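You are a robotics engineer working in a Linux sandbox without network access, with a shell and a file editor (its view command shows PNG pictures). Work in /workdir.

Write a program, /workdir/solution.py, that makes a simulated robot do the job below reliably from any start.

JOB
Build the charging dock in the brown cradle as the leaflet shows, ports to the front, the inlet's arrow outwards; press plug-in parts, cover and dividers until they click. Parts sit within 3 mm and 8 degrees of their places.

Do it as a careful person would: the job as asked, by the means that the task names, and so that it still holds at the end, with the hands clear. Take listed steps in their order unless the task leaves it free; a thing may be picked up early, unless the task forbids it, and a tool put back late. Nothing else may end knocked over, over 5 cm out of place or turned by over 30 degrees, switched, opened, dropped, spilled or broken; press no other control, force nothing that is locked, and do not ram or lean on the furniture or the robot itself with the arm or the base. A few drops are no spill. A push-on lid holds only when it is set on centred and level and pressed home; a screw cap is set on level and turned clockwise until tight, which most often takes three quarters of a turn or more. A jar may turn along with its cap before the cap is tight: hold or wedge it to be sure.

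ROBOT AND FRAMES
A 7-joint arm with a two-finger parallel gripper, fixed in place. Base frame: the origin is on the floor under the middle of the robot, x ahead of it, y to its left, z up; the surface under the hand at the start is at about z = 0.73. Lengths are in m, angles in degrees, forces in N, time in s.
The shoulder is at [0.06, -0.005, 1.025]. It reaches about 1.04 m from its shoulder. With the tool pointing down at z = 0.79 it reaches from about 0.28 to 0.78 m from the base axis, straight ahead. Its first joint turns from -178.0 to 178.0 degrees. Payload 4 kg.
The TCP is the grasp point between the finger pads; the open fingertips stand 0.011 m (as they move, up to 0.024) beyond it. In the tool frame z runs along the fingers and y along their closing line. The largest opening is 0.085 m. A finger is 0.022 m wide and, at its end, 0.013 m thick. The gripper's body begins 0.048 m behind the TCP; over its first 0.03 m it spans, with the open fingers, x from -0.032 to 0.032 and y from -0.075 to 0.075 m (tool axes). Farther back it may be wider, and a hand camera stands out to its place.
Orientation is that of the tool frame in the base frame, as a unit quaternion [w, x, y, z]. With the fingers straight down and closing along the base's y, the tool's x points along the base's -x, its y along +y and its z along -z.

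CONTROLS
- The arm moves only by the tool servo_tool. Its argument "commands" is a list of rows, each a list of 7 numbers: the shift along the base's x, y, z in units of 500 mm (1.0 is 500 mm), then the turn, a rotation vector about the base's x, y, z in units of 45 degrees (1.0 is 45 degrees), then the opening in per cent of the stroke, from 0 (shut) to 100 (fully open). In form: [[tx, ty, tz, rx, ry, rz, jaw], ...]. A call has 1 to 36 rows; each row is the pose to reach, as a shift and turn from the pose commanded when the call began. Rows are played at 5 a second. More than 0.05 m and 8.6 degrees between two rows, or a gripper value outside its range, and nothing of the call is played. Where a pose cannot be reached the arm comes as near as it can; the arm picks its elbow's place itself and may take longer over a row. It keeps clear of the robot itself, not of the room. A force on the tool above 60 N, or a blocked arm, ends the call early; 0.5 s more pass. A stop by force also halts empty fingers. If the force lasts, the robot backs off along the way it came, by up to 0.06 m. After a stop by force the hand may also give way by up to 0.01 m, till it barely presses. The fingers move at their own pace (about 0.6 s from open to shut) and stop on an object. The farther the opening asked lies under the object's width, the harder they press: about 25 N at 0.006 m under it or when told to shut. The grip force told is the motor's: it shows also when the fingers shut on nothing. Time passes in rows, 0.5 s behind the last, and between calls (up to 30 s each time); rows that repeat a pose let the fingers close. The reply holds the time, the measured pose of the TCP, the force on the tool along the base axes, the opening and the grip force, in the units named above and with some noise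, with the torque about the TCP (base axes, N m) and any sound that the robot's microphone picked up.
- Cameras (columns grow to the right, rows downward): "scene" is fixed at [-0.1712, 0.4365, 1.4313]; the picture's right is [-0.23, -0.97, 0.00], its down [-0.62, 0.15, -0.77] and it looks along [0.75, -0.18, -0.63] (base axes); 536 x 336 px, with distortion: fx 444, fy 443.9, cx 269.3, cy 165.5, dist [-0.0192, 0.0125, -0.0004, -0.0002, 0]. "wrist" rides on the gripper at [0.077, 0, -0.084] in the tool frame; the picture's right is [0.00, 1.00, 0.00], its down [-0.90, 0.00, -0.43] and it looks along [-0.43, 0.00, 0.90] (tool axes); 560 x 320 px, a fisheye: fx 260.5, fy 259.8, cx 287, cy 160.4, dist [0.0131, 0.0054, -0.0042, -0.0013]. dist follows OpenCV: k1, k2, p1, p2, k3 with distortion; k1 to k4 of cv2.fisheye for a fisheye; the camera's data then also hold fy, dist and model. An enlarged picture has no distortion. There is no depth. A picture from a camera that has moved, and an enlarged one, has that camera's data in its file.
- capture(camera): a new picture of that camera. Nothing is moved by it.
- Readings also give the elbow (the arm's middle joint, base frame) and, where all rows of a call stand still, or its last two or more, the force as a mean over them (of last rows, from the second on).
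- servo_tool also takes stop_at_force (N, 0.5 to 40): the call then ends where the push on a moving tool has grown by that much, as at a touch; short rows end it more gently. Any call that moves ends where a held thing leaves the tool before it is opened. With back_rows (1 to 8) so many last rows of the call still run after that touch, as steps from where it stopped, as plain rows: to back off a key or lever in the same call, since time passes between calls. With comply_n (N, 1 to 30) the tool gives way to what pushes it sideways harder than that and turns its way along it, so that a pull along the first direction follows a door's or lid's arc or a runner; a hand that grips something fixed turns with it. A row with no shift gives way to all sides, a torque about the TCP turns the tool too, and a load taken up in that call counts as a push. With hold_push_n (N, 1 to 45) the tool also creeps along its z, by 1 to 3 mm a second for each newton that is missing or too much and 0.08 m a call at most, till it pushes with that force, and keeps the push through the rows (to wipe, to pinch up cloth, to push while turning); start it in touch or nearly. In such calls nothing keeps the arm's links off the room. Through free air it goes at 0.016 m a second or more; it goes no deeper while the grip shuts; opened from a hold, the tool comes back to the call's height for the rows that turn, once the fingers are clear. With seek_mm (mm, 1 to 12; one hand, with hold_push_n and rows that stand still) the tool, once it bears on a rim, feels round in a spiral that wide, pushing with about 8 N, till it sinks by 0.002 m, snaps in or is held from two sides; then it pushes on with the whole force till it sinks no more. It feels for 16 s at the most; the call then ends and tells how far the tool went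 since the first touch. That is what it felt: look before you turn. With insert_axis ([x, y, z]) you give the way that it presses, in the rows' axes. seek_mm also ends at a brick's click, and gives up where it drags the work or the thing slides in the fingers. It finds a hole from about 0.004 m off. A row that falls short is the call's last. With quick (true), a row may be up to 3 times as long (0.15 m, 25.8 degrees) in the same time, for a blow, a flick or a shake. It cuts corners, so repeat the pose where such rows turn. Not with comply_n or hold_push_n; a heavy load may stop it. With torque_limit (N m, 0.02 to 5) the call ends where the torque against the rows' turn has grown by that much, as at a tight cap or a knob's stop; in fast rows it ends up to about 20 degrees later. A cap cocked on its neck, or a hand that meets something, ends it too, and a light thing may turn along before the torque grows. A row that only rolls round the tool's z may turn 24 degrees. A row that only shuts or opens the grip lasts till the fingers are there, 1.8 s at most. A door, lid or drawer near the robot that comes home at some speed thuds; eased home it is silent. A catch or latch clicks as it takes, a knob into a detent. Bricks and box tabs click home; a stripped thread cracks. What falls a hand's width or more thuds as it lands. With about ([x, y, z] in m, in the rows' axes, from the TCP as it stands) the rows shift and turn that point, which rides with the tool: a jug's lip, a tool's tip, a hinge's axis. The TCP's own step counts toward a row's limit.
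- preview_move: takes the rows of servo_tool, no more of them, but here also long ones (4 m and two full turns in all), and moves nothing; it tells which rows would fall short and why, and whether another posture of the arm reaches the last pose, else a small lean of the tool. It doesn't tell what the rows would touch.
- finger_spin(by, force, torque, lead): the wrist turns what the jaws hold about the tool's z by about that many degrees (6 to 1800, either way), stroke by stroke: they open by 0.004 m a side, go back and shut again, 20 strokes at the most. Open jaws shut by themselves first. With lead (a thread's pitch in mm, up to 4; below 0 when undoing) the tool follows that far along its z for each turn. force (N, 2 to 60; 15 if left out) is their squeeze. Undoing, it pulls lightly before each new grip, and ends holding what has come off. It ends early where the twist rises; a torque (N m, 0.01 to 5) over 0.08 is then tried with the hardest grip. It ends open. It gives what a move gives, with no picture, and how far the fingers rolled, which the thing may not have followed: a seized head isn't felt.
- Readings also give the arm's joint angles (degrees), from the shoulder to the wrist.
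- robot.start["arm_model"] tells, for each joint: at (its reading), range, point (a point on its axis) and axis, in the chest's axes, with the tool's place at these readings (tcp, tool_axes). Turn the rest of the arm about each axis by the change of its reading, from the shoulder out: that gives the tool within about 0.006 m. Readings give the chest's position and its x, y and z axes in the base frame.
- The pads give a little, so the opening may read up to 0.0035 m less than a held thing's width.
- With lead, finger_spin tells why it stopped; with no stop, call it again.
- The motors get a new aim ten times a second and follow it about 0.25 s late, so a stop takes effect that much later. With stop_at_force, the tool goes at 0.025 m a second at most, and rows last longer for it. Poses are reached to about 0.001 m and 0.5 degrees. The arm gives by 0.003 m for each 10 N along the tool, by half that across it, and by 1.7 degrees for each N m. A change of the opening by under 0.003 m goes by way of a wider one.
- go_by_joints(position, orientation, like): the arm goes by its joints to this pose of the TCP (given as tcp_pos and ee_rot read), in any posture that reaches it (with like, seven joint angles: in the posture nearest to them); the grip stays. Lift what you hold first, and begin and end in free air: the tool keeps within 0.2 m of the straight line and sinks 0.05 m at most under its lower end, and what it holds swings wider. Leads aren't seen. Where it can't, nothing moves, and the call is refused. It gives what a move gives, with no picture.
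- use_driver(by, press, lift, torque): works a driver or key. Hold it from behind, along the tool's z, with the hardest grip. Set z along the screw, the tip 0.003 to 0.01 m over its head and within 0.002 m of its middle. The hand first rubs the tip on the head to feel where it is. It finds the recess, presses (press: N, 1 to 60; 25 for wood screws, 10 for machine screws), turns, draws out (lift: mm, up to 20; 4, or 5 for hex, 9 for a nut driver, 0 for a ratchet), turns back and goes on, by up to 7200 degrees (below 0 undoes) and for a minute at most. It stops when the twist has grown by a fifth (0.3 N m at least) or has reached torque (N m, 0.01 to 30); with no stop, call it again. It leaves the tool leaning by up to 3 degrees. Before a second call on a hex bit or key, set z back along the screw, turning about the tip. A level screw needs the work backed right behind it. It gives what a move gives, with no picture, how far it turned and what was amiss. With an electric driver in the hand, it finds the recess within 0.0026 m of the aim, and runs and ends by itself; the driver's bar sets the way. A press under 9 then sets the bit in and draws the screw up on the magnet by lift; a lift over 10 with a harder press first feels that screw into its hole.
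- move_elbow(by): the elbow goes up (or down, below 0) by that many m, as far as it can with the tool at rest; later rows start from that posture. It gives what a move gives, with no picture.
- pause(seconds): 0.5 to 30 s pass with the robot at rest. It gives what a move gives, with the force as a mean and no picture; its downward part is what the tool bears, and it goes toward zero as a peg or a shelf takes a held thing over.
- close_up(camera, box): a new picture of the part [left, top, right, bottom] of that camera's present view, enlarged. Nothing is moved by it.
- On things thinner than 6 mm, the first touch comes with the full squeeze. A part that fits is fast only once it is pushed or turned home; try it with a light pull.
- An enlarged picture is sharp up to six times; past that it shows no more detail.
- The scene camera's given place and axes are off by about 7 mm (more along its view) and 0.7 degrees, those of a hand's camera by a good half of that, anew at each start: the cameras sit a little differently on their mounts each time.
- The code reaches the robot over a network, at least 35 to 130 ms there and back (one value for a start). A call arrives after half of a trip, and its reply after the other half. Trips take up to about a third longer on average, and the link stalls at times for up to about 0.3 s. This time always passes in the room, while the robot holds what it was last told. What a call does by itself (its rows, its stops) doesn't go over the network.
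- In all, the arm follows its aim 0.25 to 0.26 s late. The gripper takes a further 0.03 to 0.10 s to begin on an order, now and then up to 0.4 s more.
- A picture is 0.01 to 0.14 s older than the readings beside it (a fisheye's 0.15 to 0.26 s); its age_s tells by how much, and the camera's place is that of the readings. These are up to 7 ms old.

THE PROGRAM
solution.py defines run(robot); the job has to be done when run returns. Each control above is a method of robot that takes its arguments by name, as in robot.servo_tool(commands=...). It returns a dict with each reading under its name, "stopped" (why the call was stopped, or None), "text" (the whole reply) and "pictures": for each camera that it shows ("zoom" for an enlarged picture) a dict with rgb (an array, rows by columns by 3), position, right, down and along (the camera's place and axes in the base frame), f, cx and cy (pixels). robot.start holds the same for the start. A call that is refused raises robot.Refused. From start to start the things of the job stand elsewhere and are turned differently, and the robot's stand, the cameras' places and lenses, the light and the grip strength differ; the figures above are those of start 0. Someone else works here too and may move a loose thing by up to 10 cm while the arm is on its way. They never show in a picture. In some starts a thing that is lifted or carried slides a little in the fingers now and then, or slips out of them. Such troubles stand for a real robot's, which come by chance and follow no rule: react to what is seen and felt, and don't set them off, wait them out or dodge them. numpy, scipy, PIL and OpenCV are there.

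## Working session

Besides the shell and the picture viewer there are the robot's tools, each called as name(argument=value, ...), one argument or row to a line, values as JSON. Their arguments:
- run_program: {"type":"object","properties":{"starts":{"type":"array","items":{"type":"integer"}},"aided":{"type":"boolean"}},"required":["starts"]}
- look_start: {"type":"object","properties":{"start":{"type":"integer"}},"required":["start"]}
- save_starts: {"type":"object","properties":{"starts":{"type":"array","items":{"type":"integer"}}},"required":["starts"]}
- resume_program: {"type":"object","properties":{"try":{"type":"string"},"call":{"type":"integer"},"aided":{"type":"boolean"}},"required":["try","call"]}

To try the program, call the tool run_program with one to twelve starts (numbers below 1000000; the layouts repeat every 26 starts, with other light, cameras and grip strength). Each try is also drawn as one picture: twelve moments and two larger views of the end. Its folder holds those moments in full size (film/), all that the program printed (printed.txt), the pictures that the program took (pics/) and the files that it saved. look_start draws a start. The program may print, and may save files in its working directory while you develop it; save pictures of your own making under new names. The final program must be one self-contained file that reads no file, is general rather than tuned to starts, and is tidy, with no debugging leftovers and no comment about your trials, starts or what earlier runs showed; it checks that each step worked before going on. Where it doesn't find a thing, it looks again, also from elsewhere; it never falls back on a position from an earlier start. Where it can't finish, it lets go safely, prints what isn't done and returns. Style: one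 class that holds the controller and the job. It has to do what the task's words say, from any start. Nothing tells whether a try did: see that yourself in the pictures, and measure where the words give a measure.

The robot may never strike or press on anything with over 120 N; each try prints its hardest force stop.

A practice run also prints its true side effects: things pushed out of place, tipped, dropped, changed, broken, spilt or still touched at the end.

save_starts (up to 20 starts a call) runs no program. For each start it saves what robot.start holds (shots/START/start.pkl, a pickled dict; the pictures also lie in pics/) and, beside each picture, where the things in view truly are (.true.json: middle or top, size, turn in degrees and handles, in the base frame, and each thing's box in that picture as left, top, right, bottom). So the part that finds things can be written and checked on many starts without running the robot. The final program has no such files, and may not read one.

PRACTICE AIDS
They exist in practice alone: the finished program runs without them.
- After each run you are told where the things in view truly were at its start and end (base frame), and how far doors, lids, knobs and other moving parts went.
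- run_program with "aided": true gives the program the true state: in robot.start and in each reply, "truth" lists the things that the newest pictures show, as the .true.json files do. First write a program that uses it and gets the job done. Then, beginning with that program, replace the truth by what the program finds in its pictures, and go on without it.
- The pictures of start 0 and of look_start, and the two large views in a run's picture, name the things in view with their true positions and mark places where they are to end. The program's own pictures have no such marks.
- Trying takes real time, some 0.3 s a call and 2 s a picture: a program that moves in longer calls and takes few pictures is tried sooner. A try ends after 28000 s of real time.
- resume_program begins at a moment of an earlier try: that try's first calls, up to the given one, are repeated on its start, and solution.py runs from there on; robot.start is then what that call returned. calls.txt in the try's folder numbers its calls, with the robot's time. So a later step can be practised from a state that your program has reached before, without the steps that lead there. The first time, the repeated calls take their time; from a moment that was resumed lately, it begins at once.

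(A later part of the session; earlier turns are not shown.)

```bash
cd /workdir; cat src/25_models.py src/30_edges.py
```

```text
# ---------------------------------------------------------------- the things on the bench
# Each has its origin in the middle of its foot, x to the right and y to the back as it sits in the dock.

SIDES = (-1, 1)
FRONT, BACK, DOWN = (0, -1, 0), (0, 1, 0), (0, 0, -1)
PORT_COLOURS = ('blue', 'orange', 'blue', 'blue', 'orange')
PORT_XS = (-50, -25, 0, 25, 50)
SLOT_XS = (-66, -22, 22, 66)
TRAY_SLOTS = [(-143.5, 17.1, 4.2)] + [(41 * i, 13.2, 3.6) for i in (-0.5, 0.5, 1.5, 2.5, 3.5)]


def port_shape(colour, wide, high):
    """A module with its blade below and its connector in front."""
    mouth = [(a * wide / 2, -9, 18.4 + b * high / 2) for a, b in ((-1, -1), (1, -1), (1, 1), (-1, 1))]
    return make_shape(2.5, block(0, 0, 18, 14, 6, 26, 0.8), block(0, 0, 12, 2.4, 0, 6, 0.2), figure(mouth, FRONT),
                      solid((-wide / 2, wide / 2), (-9, -7), (18.4 - high / 2, 18.4 + high / 2)),
                      coat(colour, 18, 14, 6, 26, count=2), paint(colour, (-3, 0, 3), 7, 18.4, BACK, 2),
                      paint(colour, (-3, 0, 3), -9, 18.4, FRONT, -2),
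                      *[paint('gold', (-3, 3), 1.2 * s, 2.5, (0, s, 0), 0.5) for s in SIDES],
                      *[paint(colour, (-3, 3), 1.2 * s, 2.5, (0, s, 0), -1) for s in SIDES],
                      paint(colour, (-3, 0, 3), 0, 0, DOWN, -2), skin=colour)


def divider_shape():
    """A plate with round upper corners and a tab below."""
    arc = [(11 + 12 * np.cos(a), 42 + 12 * np.sin(a)) for a in np.radians(np.linspace(0, 90, 5))]
    line, plate = [(23, 6), *arc, *[(-y, z) for y, z in arc[::-1]], (-23, 6)], solid((-2.5, 2.5), (-23, 23), (6, 47))
    for a, b in zip(line, line[1:] + line[:1]):
        out = unit(np.array([0, b[1] - a[1], a[0] - b[0]]))
        plate.edges += [(np.array([2.5 * s, *a]), np.array([2.5 * s, *b]), np.array([s, 0.0, 0]), out, 0.0) for s in SIDES]
        if min(a[1], b[1]) > 30:
            plate.spots.append(((0, *np.mean([a, b], 0)), out, 'teal', 1.0))
    faces = [part for s in SIDES for part in (paint('teal', 2.5 * s, (-19, 0, 19), (10, 28, 46), (s, 0, 0), 0.5),
                                              paint('teal', 2.5 * s, (-10, 10), 3, (s, 0, 0), 0.5),
                                              paint('teal', 0, (-20, 20), 1, (s, 0, 0), -1))]
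    return make_shape(3, plate, solid((-2.5, 2.5), (-17, 17), (6, 54)), block(0, 0, 4.5, 30, 0, 6), *faces, skin='teal')


SLOPE = pose((0, 0, 3.4), turn(0, 60))
SHEET = apply(SLOPE, [(-210, 2, 0), (210, 2, 0), (210, 297, 0), (-210, 297, 0)])

SHAPES = dict(
    leaflet=make_shape(
        8, figure(SHEET, SLOPE[:3, 2]), piece(placed(span((-210, 210), (0, 297), (-250, 0)), SLOPE)),
        *[paint('white', (-203, 203), s / 2, 3.4 + 0.866 * s, SLOPE[:3, 2]) for s in (8, 40, 80, 120)],
        paint('green', (-222, 222), (0, 20), 0), paint('green', (-200, -160, 160, 200), -8, 0)),
    cradle=make_shape(
        6, block(0, 0, 222, 90, 0, 16, 0.3, 'top', False), rim(0, 0, 189.6, 59.6, 14), rim(0, -39, 50.2, 9.2, 16),
        solid((-111, 111), (-45, 45), (0, 8)), *[solid((-111, 111), (29.8 * s, 45 * s), (8, 16)) for s in SIDES],
        *[solid((94.8 * s, 111 * s), (-30, 30), (8, 16)) for s in SIDES],
        paint('brown', np.linspace(-106, 106, 11), 39, 16), paint('brown', (-106, -80, -50, 50, 80, 106), -39, 16),
        paint('brown', (-106, 106), (-20, 0, 20), 16), paint('brown', (-70, -25, 25, 70), 0, 8),
        paint('brown', (-22, 0, 22), -39, 16, weight=-1)),
    tray=make_shape(
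        6, block(0, 0, 345, 110, 0, 14, 0, 'top'), rim(-140.7, 24, 19.6, 25.6, 14),
        rim(-46.9, 24, 12, 31.5, 14), *[rim(x, -33, 19.6, 15.7, 14) for x in (-102.5, -61.5)],
        *[rim(x, -33, length, width, 14) for x, length, width in TRAY_SLOTS],
        paint('beige', np.linspace(-167, 167, 9), (-50, -12, 50), 14),
        paint('beige', np.linspace(-160, 160, 5), (-63, 63), 14, weight=-0.5),
        paint('beige', (-181, 181), (-40, 0, 40), 14, weight=-1)),
    case=make_shape(
        4, block(0, 0, 188, 58, 0, 11, 0.8, 'top', False), block(0, 0, 183.2, 53.4, 11, 17.5, 0, 'top', False),
        rim(5, 0, 131, 47.2, 16.3), rim(-65.5, 0, 3.6, 47.2, 16.3), rim(-79.5, 0, 19.5, 25, 16.3),
        rim(83.2, 0, 11.6, 30.9, 16.3), solid((-94, 94), (-29, 29), (0, 4)),
        *[solid((-94, 94), (23.6 * s, 29 * s), (0, 11)) for s in SIDES],
        *[solid((-91.6, 91.6), (23.6 * s, 26.7 * s), (11, 17.5)) for s in SIDES],
        *[solid(x, (-24, 24), (0, 17.5)) for x in ((-91.6, -89.3), (-69.7, -67.3), (-63.7, -60.5), (70.5, 77.4), (89, 91.6))],
        *[solid(x, (y * s, 24 * s), (0, 17.5)) for s in SIDES for x, y in (((-90, -69), 12.5), ((77, 90), 15.5))],
        paint('grey', np.linspace(-50, 60, 6), (-12, 12), 7), paint('grey', (-88, -76, 74, 88), (-22, 22), 17.5),
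        paint('grey', np.linspace(-60, 60, 5), (-26, 26), 17.5)),
    board=make_shape(
        3, block(0, 0, 130, 46, 0, 1.6, 0, 'top'), *[block(x, -15.5, 19, 9, 1.6, 9, 0.4, 'above') for x in PORT_XS],
        *[rim(x, -15.5, 12.8, 3.3, 7.9) for x in PORT_XS], block(-50.8, 12.6, 23, 10, 1.6, 9.3, 0.4, 'above'),
        block(0, 11, 16, 20.5, 1.6, 17.6, 1.5, 'above'), block(0, 11, 23.7, 14, 1.6, 16.3, 0.3, 'above'),
        *[block(26 * s, 12.5, 10, 4, 1.6, 13.6, 0.5, 'above') for s in SIDES], solid((40, 63), (7, 19), (1.6, 15)),
        *[paint(c, (x - 7, x + 7), (-19, -12), 9) for x, c in zip(PORT_XS, PORT_COLOURS)],
        paint('red', (-59, -43), (9, 16), 9.3), paint('yellow', (-4, 4), (5, 11, 17), 17.6)),
    cover=make_shape(
        4, block(0, 0, 188, 58, 0, 36, 0, 'above'), *[rim(x, 0, 5.75, 30.75, 35.2) for x in SLOT_XS],
        paint('white', (-89, -78, -44, 0, 44, 78, 89), (-24, 0, 24), 36), paint('white', SLOT_XS, (-8, 8), 36, weight=-1),
        paint('recess', np.add(PORT_XS, 5), -29, 17.5, FRONT, 3), paint('recess', np.subtract(PORT_XS, 5), 29, 17.5, BACK, -3)),
    blue=port_shape('blue', 13.2, 5.5),
    orange=port_shape('orange', 8.5, 3.2),
    fuse=make_shape(2.5, block(0, 0, 22, 11, 6, 25, 0.8), block(0, 0, 16, 3, 0, 6, 0.2), coat('red', 22, 11, 6, 25, count=2),
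                    *[paint('red', (-4, 4), 1.5 * s, 2.5, (0, s, 0), -1) for s in SIDES],
                    paint('red', (-4, 0, 4), 0, 0, DOWN, -2), skin='red'),
    sink=make_shape(
        2.5, block(0, 0, 18, 14, 0, 18, 0.3, solid=False), solid((-9, 9), (-7, 7), (0, 26)),
        *[block(3.36 * i - 8.4, 0, 1.2, 14, 18, 26, 0, 'above', False) for i in range(6)],
        paint('fins', (-6, -2, 2, 6), (-4, 0, 4), 26), *[paint('fins', (-5, 0, 5), 7 * s, 23, (0, s, 0), 0.5) for s in SIDES]),
    inlet=make_shape(
        2.5, block(0, 0, 18.6, 24, 0, 25.6, 0.5), figure([(-6.4, 0, 25.6), (4.1, 5.5, 25.6), (4.1, -5.5, 25.6)]),
        coat('dark', 18.6, 24, 0, 25.6, count=2), paint('mark', -3, (-4, 4), 25.6, weight=-2),
        paint('mark', 2.6, (-3, 0, 3), 25.6, weight=2), paint('mark', (-3, -0.5), 0, 25.6, weight=2),
        paint('mark', (-2, 0, 2), (-1, 1), 0, DOWN, -2), paint('slate', 0, (-9, 9), 0, DOWN), skin='dark'),
    fan=make_shape(2.5, block(0, 0, 10, 30, 0, 30, 0.5), coat('dark', 10, 30, 0, 30, count=2),
                   paint('slate', (-2, 2), (-6, 0, 6), 30), skin='dark'),
    wall=make_shape(3, block(0, 0, 3, 46, 0, 33.5, 0.3), coat('yellow', 3, 46, 8, 33.5), skin='yellow'),
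    divider=divider_shape())

LARGE = ('tray', 'case', 'cover', 'board')
BLADED = ('blue', 'orange', 'fuse')
PLATES = ('wall', 'divider')

# What gives each kind away: a colour, at about this height and over about this size.
SIGNS_OF = dict(tray=('beige', 14, 80), cover=('white', 36, 50), case=('grey', 8, 50), board=('yellow', 17, 14), blue=('blue', 17, 16),
                orange=('orange', 20, 16), fuse=('red', 20, 14), inlet=('dark', 24, 20), fan=('slate', 30, 13),
                sink=('fins', 27, 14), wall=('yellow', 14, 35), divider=('teal', 18, 45))


def seat(kind, host, x, y, z, depth, clicks=False, yaw=0):
    """A place for a part in its host's frame; the part slides in over this depth."""
    return Record(kind=kind, host=host, pose=flat(x, y, z, yaw), depth=depth, clicks=clicks)


STEPS = [seat('case', 'cradle', 0, 0, 8, 8), seat('board', 'case', 5, 0, 7.2, 10.3),
         seat('fan', 'case', 83.2, 0, 4, 13.5), seat('wall', 'case', -65.5, 0, 3.6, 13.9), seat('inlet', 'case', -79.5, 0, 4, 13.5),
         *[seat('sink', 'board', x, 12.5, 1.9, 11.7, True) for x in (-26, 26)], seat('fuse', 'board', -50.8, 12.6, 3.3, 6, True),
         *[seat(colour, 'board', x, -15.5, 3, 6, True) for colour, x in zip(PORT_COLOURS, PORT_XS)],
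         seat('cover', 'case', 0, 0, 11, 6.5, True), *[seat('divider', 'cover', x, 0, 30, 6, True) for x in SLOT_XS]]
STANDS = [seat('wall', 'tray', -94, 24, 5, 9), *[seat('divider', 'tray', 47 * i, 24, 8, 6) for i in range(4)],
          seat('fuse', 'tray', TRAY_SLOTS[0][0], -33, 8, 6), *[seat(kind, 'tray', -94, 24, 8, 6, yaw=90) for kind in BLADED],
          *[seat(colour, 'tray', x, -33, 8, 6) for colour in ('blue', 'orange') for x, _, _ in TRAY_SLOTS]]
COUNTS = dict(cover=1, case=1, board=1, blue=3, orange=2, fuse=1, inlet=1, fan=1, sink=2, wall=1, divider=4)
EITHER_WAY = ('fan', 'wall', 'sink', 'fuse', 'divider')
TELLING_AXES = dict(cover=1, blue=1, orange=1, inlet=2)

# The workplace, seen from the cradle: the table, the room's wall and the chargers under test.
TABLE = span((-700, 900), (-260, 330), (-40, 0))
FURNITURE = np.vstack([span((-700, 900), (270, 400), (0, 900)), span((345, 900), (90, 320), (0, 110)),
                       span((360, 900), (-40, 90), (0, 30))])
TABLE_HEIGHT = 730.0
WORK_AREA = ((-390, 365), (-248, 215))
STATIONS = ((0, -10, 0), (-270, 70, 0), (-260, -130, 0), (-20, -150, 0), (240, -140, 0), (230, 20, 0))
BY_CRADLE = dict(cradle=np.eye(4), tray=flat(-110, -125), leaflet=flat(0, 61.3))
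BENCH = make_shape(
    20, block(0, 0, 222, 90, 0, 16, 0, 'top'), block(-110, -125, 345, 110, 0, 14, 0, 'top'),
    paint('brown', np.linspace(-100, 100, 7), (-30, 0, 34), 14, weight=2),
    paint('beige', np.linspace(-270, 50, 8), (-168, -140), 14),
    paint('green', np.linspace(-270, 100, 8), -208, 0), paint('green', (135, 200), (-40, 20), 0),
    *[paint('white', np.linspace(-190, 190, 6), 60 + s / 2, 0.866 * s, (0, -0.866, 0.5)) for s in (30, 150, 260)])


# ---------------------------------------------------------------- fitting shapes to pictures

def make_view(rgb, camera, f, cx, cy, distance, hand=NO_BOXES):
    """A pinhole picture of things at about this distance; hand holds boxes in the camera's frame that block it."""
    view = Record(rgb=rgb, camera=np.eye(4), f=f, middle=np.array([cx, cy]), size=np.array(rgb.shape[1::-1]),
                  distance=distance, covered=np.zeros(rgb.shape[:2], np.uint8), layers={})
    for points in corners(hand):
        cv2.fillConvexPoly(view.covered, cv2.convexHull(project(view, points)[0].astype(np.int32)), 255)
    view.camera = camera
    return view


def blurred(view, grade=0):
    if grade not in view.layers:
        view.layers[grade] = cv2.GaussianBlur(view.rgb.astype(np.float32), (0, 0), (0.8, 1.5, 3.0)[grade])
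    return view.layers[grade]


def in_turn(views):
    """The views one by one; where they are many, each drops its maps after its turn."""
    for view in views:
        yield view
        if len(views) > 6:
            view.layers.clear()


def project(view, points):
    """Pixels and depths of points."""
    local = view.camera[:3, :3].T @ points.reshape(-1, 3).T - (view.camera[:3, 3] @ view.camera[:3, :3])[:, None]
    pixels = local[:2] * (view.f / np.maximum(local[2], 1.0)) + view.middle[:, None]
    return pixels.T.reshape(*points.shape[:-1], 2), local[2].reshape(points.shape[:-1])


def sample(image, pixels):
    """Values of an image at pixels of any shape."""
    count = pixels.size // 2
    at = np.zeros((count // 256 + 1, 256, 2), np.float32)
    at.reshape(-1, 2)[:count] = pixels.reshape(-1, 2)
    values = cv2.remap(image, at, None, cv2.INTER_LINEAR, borderMode=cv2.BORDER_REPLICATE)
    return values.reshape((-1,) + image.shape[2:])[:count].reshape(pixels.shape[:-1] + image.shape[2:])


def open_to(view, points):
    """Pixels of points, and which of them the picture holds clear of its border and of the hand."""
    pixels, depth = project(view, points)
    x, y = pixels[..., 0], pixels[..., 1]
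    inside = (x > 3) & (y > 3) & (x < view.size[0] - 4) & (y < view.size[1] - 4) & (depth > 20)
    return pixels, inside & (sample(view.covered, pixels) == 0)


def outline(shape, T, view, screens=NO_BOXES):
    """The points of a shape's edges that a view shows, with the edges' normals in the picture."""
    R, eye = T[:3, :3], view.camera[:3, 3]
    points, along = apply(T, shape.points), shape.along @ R.T
    first, second = shape.faces[:, 0] @ R.T, shape.faces[:, 1] @ R.T
    rays = unit(points - eye)
    facing = -np.stack([dot(first, rays), dot(second, rays)])
    crease = facing.min(0) > 0
    side = unit(np.cross(along, rays))
    side *= np.sign(dot(side, first + second))[:, None]
    points = points + shape.radius[:, None] * np.where(crease[:, None], unit(first + second), side)
    pixels, depth = project(view, points)
    keep = (facing.max(0) > 0.02) & ~(crease & (facing.min(0) < 0.1)) & open_to(view, points)[1]
    index = np.nonzero(keep & (np.abs(dot(along, rays)) < 0.97))[0]
    screens = np.vstack([grown(placed(shape.boxes, T), -0.45), screens])
    on_face = dot(first, second)[:, None]
    index = index[~hidden((points + 1.5 * on_face * first)[index], eye, screens)]
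    tangent = unit(project(view, points[index] + 0.1 * along[index])[0] - pixels[index])
    return Record(index=index, points=points[index], pixels=pixels[index], depth=depth[index], tangent=tangent,
                  normal=tangent[:, ::-1] * (-1, 1), crease=crease[index])


def match_edges(shape, T, view, screens, reach):
    """For each outline point, the way (mm) to the picture's edge within reach and how that edge moves with it."""
    seen = outline(shape, T, view, screens)
    if not len(seen.index):
        return None
    scale = view.f / seen.depth
    step = np.maximum(reach * scale / 7, 0.45)
    image = blurred(view, int(np.searchsorted((1.3, 2.6), step.mean())))
    offsets = np.arange(-9, 10) * step[:, None]
    line = seen.pixels[:, None] + offsets[..., None] * seen.normal[:, None]
    spread = (np.maximum(step, 1.5)[:, None] * seen.tangent)[:, None]
    profile = sample(image, np.stack([line - spread, line, line + spread])).mean(0)
    slope = length(profile[:, 2:] - profile[:, :-2])
    strength = slope / (length(profile[:, 1:-1]) + 60) / np.minimum(step, 1.0)[:, None]
    peak = (slope[:, 1:-1] >= slope[:, :-2]) & (slope[:, 1:-1] > slope[:, 2:])
    merit = peak * np.sqrt(np.minimum(strength[:, 1:-1], 0.25)) * np.exp(-0.5 * (np.arange(-7, 8) / 5.5) ** 2)
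    rows, best = np.arange(len(merit)), merit.argmax(1) + 1
    before, at, after = (slope[rows, best + k] for k in (-1, 0, 1))
    fine = np.clip(0.5 * (before - after) / np.minimum(before - 2 * at + after, -1e-6), -0.5, 0.5)
    seen.miss = (best - 8 + fine) * step / scale
    seen.weight = np.clip((strength[rows, best] - 0.015) / 0.05, 0, 1) * (merit.max(1) > 0)
    seen.grain = 1 / scale
    slant = dot(seen.normal, seen.pixels - view.middle) / view.f
    seen.pull = np.column_stack([seen.normal, -slant]) @ view.camera[:3, :3].T
    return seen


def twist_rows(seen, about):
    """How the misses change with a shift (mm) and a turn (degrees) about a point."""
    return np.hstack([seen.pull, np.radians(np.cross(seen.points - about, seen.pull))])


def robust_solve(found, stiffness, off, reach):
    """The change that best makes up for the misses, where springs of this stiffness are stretched by off already."""
    change = np.zeros(len(off))
    for slack in (3, 1.5, 1):
        H, g = stiffness.copy(), -stiffness @ off
        for seen, J in found:
            width = np.maximum(0.45 * reach * slack, 0.9 * seen.grain)
            w = seen.weight / (1 + ((seen.miss - J @ change) / width) ** 2) ** 2 / (0.2 ** 2 + seen.grain ** 2)
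            H += J.T @ (J * w[:, None])
            g += J.T @ (w * seen.miss)
        change = np.linalg.solve(H, g)
    return change


def fit(shape, T, views, screens=NO_BOXES, reaches=(3, 2, 1.2, 0.7), prior=None):
    """Moves a shape till its edges lie on those of the views.

    prior is (pose, axes, six standard deviations along and about these axes).
    """
    anchor, axes, spread = prior or (T, np.eye(3), (3, 3, 3, 8, 8, 8))
    frame = np.kron(np.eye(2), axes)
    stiffness = frame @ np.diag(1 / np.square(np.array(spread, float))) @ frame.T
    for reach in reaches:
        about = apply(T, shape.middle)
        found = [(s, twist_rows(s, about)) for s in (match_edges(shape, T, v, screens, reach) for v in in_turn(views)) if s]
        off = np.concatenate([about - apply(anchor, shape.middle), rotation_vector(T[:3, :3] @ anchor[:3, :3].T)])
        twist = robust_solve(found, stiffness, off, reach)
        T = pose(about + twist[:3], rotation(twist[3:])) @ pose(-about) @ T
    return T


def support(shape, T, views, screens=NO_BOXES):
    """The share of a shape's visible edges that the views bear out."""
    found = [s for s in (match_edges(shape, T, v, screens, 0.8) for v in in_turn(views)) if s]
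    hits = sum((s.weight * np.exp(-0.5 * s.miss ** 2 / (0.3 ** 2 + (0.6 * s.grain) ** 2))).sum() for s in found)
    return hits / (sum(len(s.miss) for s in found) + 6)


def calibrate(things, views, mount, reaches):
    """Fits the camera's mount, the table's height and the poses of level things to views from several sides."""
    size = 7 + 3 * len(things)
    stiffness = np.diag(1 / np.square([5, 5, 5, 0.6, 0.6, 0.6, 0.05] + [20] * (size - 7)))
    total = np.zeros(size)
    for reach in reaches:
        found = []
        for view, i, thing in ((view, *numbered) for view in in_turn(views) for numbered in enumerate(things)):
            screens = np.vstack([placed(t.shape.boxes, t.pose) for t in things if t is not thing])
            seen = match_edges(thing.shape, thing.pose, view, screens, reach)
            if seen:
                J = np.zeros((len(seen.miss), size))
                J[:, :6] = -twist_rows(seen, view.camera[:3, 3]) @ np.kron(np.eye(2), view.camera[:3, :3])
                J[:, [7 + 3 * i, 8 + 3 * i, 6, 9 + 3 * i]] = twist_rows(seen, thing.pose[:3, 3])[:, [0, 1, 2, 5]]
                found.append((seen, J))
        change = robust_solve(found, stiffness, total, reach)
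        total += change
        mount = mount @ pose(change[:3], rotation(change[3:6]))
        for view in views:
            view.camera = view.tool @ mount
        for thing, (x, y, yaw) in zip(things, change[7:].reshape(-1, 3)):
            thing.pose = pose(thing.pose[:3, 3] + (x, y, change[6]), turn(2, yaw) @ thing.pose[:3, :3])
    return mount
```

```bash
cd /workdir; cat src/35_find.py
```

```text
# ---------------------------------------------------------------- finding things in pictures

# Ranges of hue (degrees), of saturation plus a quarter of the brightness (per cent), and of brightness (to 255).
ANY = (-999, 999)
COLOURS = dict(
    green=((105, 162), (27, 70), ANY), brown=((12, 31), (40, 78), ANY), beige=((30, 62), (24, 56), (85, 999)),
    white=(ANY, (-9, 45), (150, 999)), grey=(ANY, (-9, 31), (80, 200)), slate=(ANY, (-9, 28), (-99, 125)),
    blue=((198, 235), (42, 999), ANY), orange=((16, 37), (76, 999), ANY), red=((-12, 14), (52, 999), ANY),
    yellow=((37, 64), (62, 999), ANY), gold=((31, 52), (42, 85), ANY), teal=((156, 192), (36, 999), ANY))


def colour_map(view, colour):
    """How far each pixel is of a colour, from 0 to 1."""
    if colour == 'dark':
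        return np.maximum(colour_map(view, 'slate'), np.clip((42 - np.max(cv2.split(blurred(view)), 0)) / 10, 0, 1))
    if colour == 'recess':
        light, size = np.mean(cv2.split(blurred(view)), 0), 2 * int(6 * view.f / view.distance) + 3
        dip = cv2.morphologyEx(light, cv2.MORPH_BLACKHAT, np.ones((size, size)))
        return np.clip((dip / (light + dip + 10) - 0.1) / 0.15, 0, 1)
    if colour in ('fins', 'mark'):
        light = np.min(cv2.split(blurred(view)), 0)
        size = 2 * int((1.3 if colour == 'fins' else 7) * view.f / view.distance) + 3
        thin = cv2.morphologyEx(light, cv2.MORPH_TOPHAT, np.ones((size, size))) / (light + 20)
        if colour == 'mark':
            return np.clip((thin - 0.25) / 0.15, 0, 1) * np.clip((light - 70) / 30, 0, 1)
        stripes = np.clip((thin - 0.12) / 0.12, 0, 1) * np.clip((light - 60) / 30, 0, 1)
        return np.minimum(cv2.blur(stripes, (2 * size - 1,) * 2) * 3, 1)
    hue, saturation, brightness = cv2.split(cv2.cvtColor(blurred(view), cv2.COLOR_RGB2HSV))
    share = 1.0
    for value, (low, high), soft in zip(((hue + 30) % 360 - 30, 100 * saturation + brightness / 10, brightness),
                                        COLOURS[colour], (5, 8, 25)):
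        share = share * np.clip(np.minimum(value - low, high - value) / soft + 0.5, 0, 1)
    return share


def edge_map(view):
    """Edges as vectors of twice their angle, so that both senses of an edge look alike."""
    image = blurred(view)
    dx, dy = (cv2.Sobel(image, cv2.CV_32F, *order, scale=1 / 4) for order in ((1, 0), (0, 1)))
    vectors = np.dstack([dot(dx, dx) - dot(dy, dy), 2 * dot(dx, dy)])
    strength = np.sqrt(length(vectors)) / (length(image) + 60)
    share = np.clip((strength - 0.02) / 0.05, 0, 1) * np.minimum(strength / cv2.dilate(strength + 1e-6, np.ones((3, 3))), 1) ** 2
    return unit(vectors) * share[..., None]


def read(view, name, pixels, blur=0.0):
    """Values of a colour's map or of the edges' map, blurred by about so many mm."""
    level = int(round(2 * np.log2(max(blur * view.f / view.distance, 1))))
    if (name, 0) not in view.layers:
        view.layers[name, 0] = (edge_map(view) if name == 'edges' else colour_map(view, name)).astype(np.float32)
    if (name, level) not in view.layers:
        sigma = 2 ** (level / 2)
        shrink = max(1, int(sigma / 1.4))
        small = cv2.resize(view.layers[name, 0], np.maximum(view.size // shrink, 1), interpolation=cv2.INTER_AREA)
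        gain = float(np.hypot(1, sigma)) if name == 'edges' else 1
        view.layers[name, level] = gain * cv2.GaussianBlur(small, (0, 0), sigma / shrink)
    image = view.layers[name, level]
    scale = image.shape[1::-1] / view.size
    return sample(image, pixels if (scale == 1).all() else pixels * scale + (scale - 1) / 2)


def contrast(shape, poses, view, blur):
    """For many poses: how far the skin's colour ends at each point of the body's silhouette, and which points count."""
    R, at = poses[:, :3, :3].transpose(0, 2, 1), poses[:, None, :3, 3]
    points, faces = shape.points[shape.body[::2]], shape.faces[shape.body[::2]]
    rays = (view.camera[:3, 3] - at) @ R.transpose(0, 2, 1) - points
    (inner, seen), (outer, clear) = (
        open_to(view, (points + faces.sum(1) * (shape.radius[0] / 1.2 + side * max(blur, 1))) @ R + at) for side in SIDES)
    seen &= clear & ((dot(rays, faces[:, 0]) > 0) != (dot(rays, faces[:, 1]) > 0))
    return (read(view, shape.skin, inner, blur) - read(view, shape.skin, outer, blur)) * seen, seen


def likeness(shape, poses, views, blur):
    """How well the views' colours and edges agree with a shape at each of many poses."""
    R, at = poses[:, :3, :3].transpose(0, 2, 1), poses[:, None, :3, 3]
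    some = slice(None, None, len(shape.points) // 70 + 1)
    spots, points, along = shape.spots @ R + at, shape.points[some] @ R + at, shape.along[some] @ R
    totals = np.zeros((6, len(poses)))
    for view in in_turn(views):
        eye = (view.camera[:3, 3] - at) @ R.transpose(0, 2, 1)
        pixels, seen = open_to(view, spots)
        weight = seen * np.abs(shape.weights) * np.clip(4 * dot(unit(eye - shape.spots), shape.normals), 0, 1)
        for colour in set(shape.colours):
            these = shape.colours == colour
            value = read(view, colour, pixels[:, these], blur)
            totals[0] += (np.where(shape.weights[these] > 0, value, 1 - value) * weight[:, these]).sum(1)
        totals[1] += weight.sum(1)
        pixels, seen = open_to(view, points)
        rays = eye - shape.points[some]
        seen &= (dot(rays, shape.faces[some, 0]) > 0) | (dot(rays, shape.faces[some, 1]) > 0)
        dx, dy = np.moveaxis(unit(project(view, points + along)[0] - pixels), 2, 0)
        edges = read(view, 'edges', pixels, blur)
        totals[2] += (np.minimum(edges[..., 0] * (dy * dy - dx * dx) - edges[..., 1] * 2 * dx * dy, 1) * seen).sum(1)
        totals[3] += seen.sum(1)
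        if shape.skin:
            totals[4:] += np.sum(contrast(shape, poses, view, blur), 2)
    return totals[0] / (totals[1] + 2) + totals[2] / (totals[3] + 10) + totals[4] / (totals[5] + 5)


def climb(shape, poses, views, steps, keep, level=True):
    """Lets each pose climb by random steps to where it is most like the views; the best ones are returned first."""
    chance, poses = np.random.default_rng(0), np.array(poses)
    arm = np.linalg.norm(shape.size) / 2
    for step in steps:
        for size in (step, step / 2):
            twist = chance.normal(size=(len(poses), 14, 6)) * size * (1, 1, not level, not level, not level, 1)
            twist[:, 0] = 0
            tried = np.repeat(poses, 14, 0)
            middles = tried[:, :3, :3] @ shape.middle + tried[:, :3, 3] + twist.reshape(-1, 6)[:, :3]
            tried[:, :3, :3] = Rotation.from_rotvec(twist.reshape(-1, 6)[:, 3:] / arm).as_matrix() @ tried[:, :3, :3]
            tried[:, :3, 3] = middles - tried[:, :3, :3] @ shape.middle
            scores = likeness(shape, tried, views, 0.6 * step).reshape(-1, 14)
            poses = tried.reshape(-1, 14, 4, 4)[np.arange(len(poses)), scores.argmax(1)]
        order = np.argsort(-scores.max(1))[:max(keep, len(poses) // 2)]
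        poses = poses[order]
    return poses[:keep]


def nearby(shape, T, views):
    """The few level poses near a pose in which a large thing is most like the views."""
    poses = np.array([T @ flat(x, y, 0, yaw) for x in range(-80, 81, 5) for y in range(-40, 41, 5) for yaw in range(-6, 7, 3)])
    scores = np.concatenate([likeness(shape, part, views, 4) for part in np.array_split(poses, 4)])
    return poses[np.argsort(-scores)[:5]]


def peaks(views, colour, grid, size, screens=NO_BOXES, least=0.1):
    """The points of a level grid round which the views show a colour over about this size, the best first."""
    total, count = np.zeros((2,) + grid.shape[:2])
    for view in in_turn(views):
        pixels, seen = open_to(view, grid)
        seen[seen] = ~hidden(grid[seen], view.camera[:3, 3], screens)
        total += read(view, colour, pixels, 1.5) * seen
        count += seen
    share, width = total / (count + 0.3), size / np.linalg.norm(grid[0, 1] - grid[0, 0])
    share = ndimage.gaussian_filter(share, width / 3.5) - 0.7 * ndimage.gaussian_filter(share, width)
    found = (share >= ndimage.maximum_filter(share, int(width) | 1)) & (share > least)
    return grid[found][np.argsort(-share[found])]


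def level_grid(T, xs, ys, z, pitch):
    return apply(T, np.stack(np.meshgrid(np.arange(*xs, pitch), np.arange(*ys, pitch), [z]), -1)[:, :, 0])


def cropped(views, point, size):
    """The parts of those views, five at most, that best show a field of this size round a point."""
    parts = []
    for view in views:
        (middle,), (depth,) = project(view, point[None])
        half = size / 2 * view.f / max(depth, 50)
        low, high = (np.clip(middle + s * half, 0, view.size).astype(int) for s in SIDES)
        if depth > 50 and (high - low).min() > half:
            window = np.s_[low[1]:high[1], low[0]:high[0]]
            parts.append(Record(rgb=view.rgb[window], camera=view.camera, f=view.f, middle=view.middle - low, size=high - low,
                                distance=depth, covered=np.ascontiguousarray(view.covered[window]), layers={}))
    return sorted(parts, key=lambda part: -np.prod(part.size) * part.distance / part.f ** 2)[:5]


def views_of(shape, T, views):
    return cropped(views, apply(T, shape.spots.mean(0)), 50 + length(shape.size))


def agreement(shape, T, views, screens=NO_BOXES):
    """The share of a shape's visible spots that have their colour in the views."""
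    spots, normals = apply(T, shape.spots), shape.normals @ T[:3, :3].T
    screens, hits, total = np.vstack([grown(placed(shape.boxes, T), -0.45), screens]), 0, 1
    for view in views:
        eye = view.camera[:3, 3]
        pixels, seen = open_to(view, spots)
        seen &= ~hidden(spots + normals, eye, screens)
        weight = seen * np.abs(shape.weights) * np.clip(4 * dot(unit(eye - spots), normals) - 0.4, 0, 1)
        for colour in set(shape.colours[weight > 0]):
            these = shape.colours == colour
            value = read(view, colour, pixels[these])
            hits += np.where(shape.weights[these] > 0, value, 1 - value) @ weight[these]
        total += weight.sum()
    return hits / total


def verdict(shape, T, views, screens=NO_BOXES):
    """From 0 to 1: how well the views bear out a shape's edges and colours."""
    shares = [support(shape, T, views, screens), agreement(shape, T, views, screens)]
    if shape.skin:
        totals, points = np.array([0.0, 3.0]), apply(T, shape.points[shape.body[::2]])
        for view in views:
            totals += np.concatenate(contrast(shape, T[None], view, 0)) @ ~hidden(points, view.camera[:3, 3], screens)
        shares.append(np.clip(1.15 * totals[0] / totals[1], 0, 1))
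    return np.prod(shares) ** (1 / len(shares))


QUARTER_TURNS = Rotation.create_group('O').as_matrix().round()
FACES_DOWN = [np.eye(3), turn(0, -90), turn(0, 90), turn(1, 90), turn(1, -90), turn(0, 180)]


def resting(shape, R):
    """The pose of a shape with these axes that stands on z = 0 with its middle over the origin."""
    return pose((*-(R @ shape.middle)[:2], -(shape.hull @ R[2]).min()), R)


def levelled(shape, T):
    """The nearest pose in which one of a shape's faces is level."""
    k = np.abs(T[2, :3]).argmax()
    R = Rotation.align_vectors([(0, 0, 1)], [T[:3, k] * np.sign(T[2, k])])[0].as_matrix() @ T[:3, :3]
    return pose(apply(T, shape.middle) - R @ shape.middle, R)


def plumb(points, boxes):
    """For each box and each point, whether the point lies over or under the box."""
    axes = boxes[:, 6:].reshape(-1, 3, 3)
    local = ((points - boxes[:, None, :3]) * (1, 1, 0)) @ axes
    return (np.abs(local) < boxes[:, None, 3:6]).all(2)


def floors_at(point, boxes, reach):
    """The heights of the highest of some level boxes under a point and round it."""
    spots = point + reach * np.array([(0, 0, 0), (1, 0, 0), (-1, 0, 0), (0, 1, 0), (0, -1, 0)])
    tops = boxes[:, 2] + boxes[:, 5]
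    return np.unique(np.where(plumb(spots, boxes), tops[:, None], tops.min()).max(0).round(1))


def lies_flat(kind, T):
    return kind in PLATES and abs(T[2, 0]) > 0.997


def bedded(shape, T, boxes):
    """The nearest pose in which a face is level and rests on the boxes under it, if these are close."""
    T = levelled(shape, T)
    drop = apply(T, shape.hull)[:, 2].min() - floors_at(apply(T, shape.middle), boxes, 0)[0]
    return shifted(T, (0, 0, -drop)) if abs(drop) < 2 else T


def footing(shape, T, world):
    """From 0 to 1: how likely it is that a thing rests like this."""
    boxes = placed(shape.boxes, T)
    afloat, sunk = gap(boxes, np.vstack([world.ground, world.loose]), 10), -gap(boxes, world.firm, 1)
    leaning, on_edge = np.abs(T[2, :3]).max() < 0.96, shape.size[0] < 6 and abs(T[2, 0]) < 0.4
    return (1 - 0.03 * np.clip(max(afloat, sunk) - 1, 0, 8)) * (1 - 0.04 * leaning - 0.04 * (T[2, 2] < 0.98) - 0.15 * on_edge)


def best_fit(shape, poses, views, screens, spread=(3, 3, 3, 8, 8, 8), reaches=(2, 1.2, 0.7), odds=lambda T: 1):
    """The verdict and pose of the best of some poses, after fitting each."""
    poses = [fit(shape, T, views, screens, reaches, (T, np.eye(3), spread)) for T in poses]
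    return max(((verdict(shape, T, views, screens) * odds(T), T) for T in poses), key=lambda found: found[0])


LEVEL = (5, 5, 0.3, 0.1, 0.1, 5)
STANDING = (1, 1, 0.5, 2, 3, 2)
LEANING = (2, 2, 0.5, 4, 4, 3)


def lead(kind, T, views, screens):
    """By how much the views bear out a pose better than they do the thing turned end for end."""
    shape, body = SHAPES[kind], pose(SHAPES[kind].boxes[0, :3] * (0, 0, 1))
    turned = [T @ body @ pose(R=turn(axis, 180)) @ inverse(body) for axis in ((0, 1, 2) if kind == 'inlet' else (2,))]
    scores = [np.sqrt(support(shape, U, views, screens) * agreement(shape, U, views, screens)) for U in (T, *turned)]
    return scores[0] - max(scores[1:])


def match_large(shape, seed, floor, views, screens):
    """The verdict and best pose of a large thing that stands on its foot, or else leans, near a seed."""
    starts = [flat(*seed[:2], floor, yaw) @ flat(x * shape.size[0], 0)
              for yaw in range(0, 360, 15) for x in (-0.25, 0, 0.25)]
    poses = [T @ flat(0, 0, 0, yaw) for T in climb(shape, starts, views, (14, 8, 4, 2), 2) for yaw in (0, 180)]
    level = best_fit(shape, poses, views, screens, LEVEL, (4, 2, 1.2, 0.7))
    if not 0.15 < level[0] < 0.72:
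        return level
    tipped = [pose(T[:3, 3] + (0, 0, 12), T[:3, :3] @ turn(0, roll) @ turn(1, pitch))
              for T in (level[1], level[1] @ flat(0, 0, 0, 180)) for roll in (-25, 0, 25) for pitch in (-12, 0, 12)]
    poses = [T @ flat(0, 0, 0, yaw) for T in climb(shape, tipped, views, (10, 8, 5, 3, 2), 2, level=False) for yaw in (0, 180)]
    return max(level, best_fit(shape, poses, views, screens, reaches=(4, 2, 1.2, 0.7), odds=lambda T: 0.92), key=lambda f: f[0])


def match_small(shape, starts, views, screens, odds):
    """The verdict and best pose of a small thing that may stand, lie or lean near some starting poses."""
    wide = (7, 5) * int(shape.size.max() > 40)
    level = climb(shape, starts, views, (*wide, 4, 2.5, 1.5), 12)
    upright = climb(shape, starts[starts[:, 2, 2] > 0.9], views, (*wide, 4, 2.5, 1.5, 0.8), 2)
    free = climb(shape, [*level, *upright], views, (*wide[1:], 4, 3, 2, 1.2, 0.7), 3, level=False)
    score, T = max(best_fit(shape, [*level[:2], *free], views, screens, odds=odds),
                   best_fit(shape, upright, views, screens, LEVEL, odds=odds), key=lambda found: found[0])
    if score > 0.45:
        body = pose(shape.boxes[0, :3])
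        others = [T @ body @ pose(R=R) @ inverse(body) for R in QUARTER_TURNS]
        others = [(verdict(shape, U, views, screens) * odds(U), U) for U in others]
        others = [U for _, U in sorted(others, key=lambda found: -found[0])[:8]]
        score, T = max((score, T), best_fit(shape, others, views, screens, odds=odds), key=lambda found: found[0])
    return score, T


def search(kind, count, views, area, world):
    """Up to count things of a kind within a level grid, as (verdict, pose), the best first.

    world has the boxes of the ground that they may stand on, of its firm part without pockets, of the loose things and
    of all that screens the view; for each of its slots, the poses in which such a thing may stand there; and its
    mirages are points where a closer look has found no such thing.
    """
    shape, (colour, height, size) = SHAPES[kind], SIGNS_OF[kind]
    seeds = peaks(views, colour, area + (0, 0, height), size, world.screens)
    seeds = seeds[~plumb(seeds, world.loose).any(0)]
    found = [best_fit(shape, poses, views_of(shape, poses[0], views), world.screens, LEANING, (3, 2, 1.2, 0.7))
             for poses in world.slots if length((area - poses[0][:3, 3])[..., :2]).min() < 5]

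    def trust(point):
        return 0.85 ** sum(length((point - mirage)[:2]) < 15 for mirage in world.mirages)

    if kind in LARGE:
        found += [match_large(shape, seed, floor, cropped(views, seed, 2 * shape.size[0]), world.screens)
                  for seed in seeds[:3] for floor in floors_at(seed, world.ground, 0)]
    elif sum(score > 0.62 for score, _ in found) < count:
        trials, field = [], 30 + 1.7 * shape.size.max()
        for seed in seeds[:16]:
            near = cropped(views, seed, field)
            starts = np.array([flat(*seed[:2], floor, yaw) @ resting(shape, R) for floor in floors_at(seed, world.ground, 10)
                               for R in FACES_DOWN for yaw in range(0, 360, 30)])
            first = starts[np.argsort(-likeness(shape, starts, near, 3))[:8]]
            trials.append((trust(seed) * likeness(shape, climb(shape, first, near, (4, 2), 1), near, 1)[0], starts, seed))
        trials.sort(key=lambda trial: -trial[0])
        found += [match_small(shape, starts, cropped(views, seed, field), world.screens,
                              lambda T: footing(shape, T, world)) for _, starts, seed in trials[:count + 2]]
    kept, taken = [], world.loose
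    for score, T in sorted(found, key=lambda f: -f[0] * trust(apply(f[1], shape.middle))):
        if len(kept) < count and gap(placed(shape.boxes, T), taken) > -min(3, shape.size.min() / 4):
            kept.append((score, T))
            taken = np.vstack([taken, placed(shape.boxes, T)])
    return kept
```

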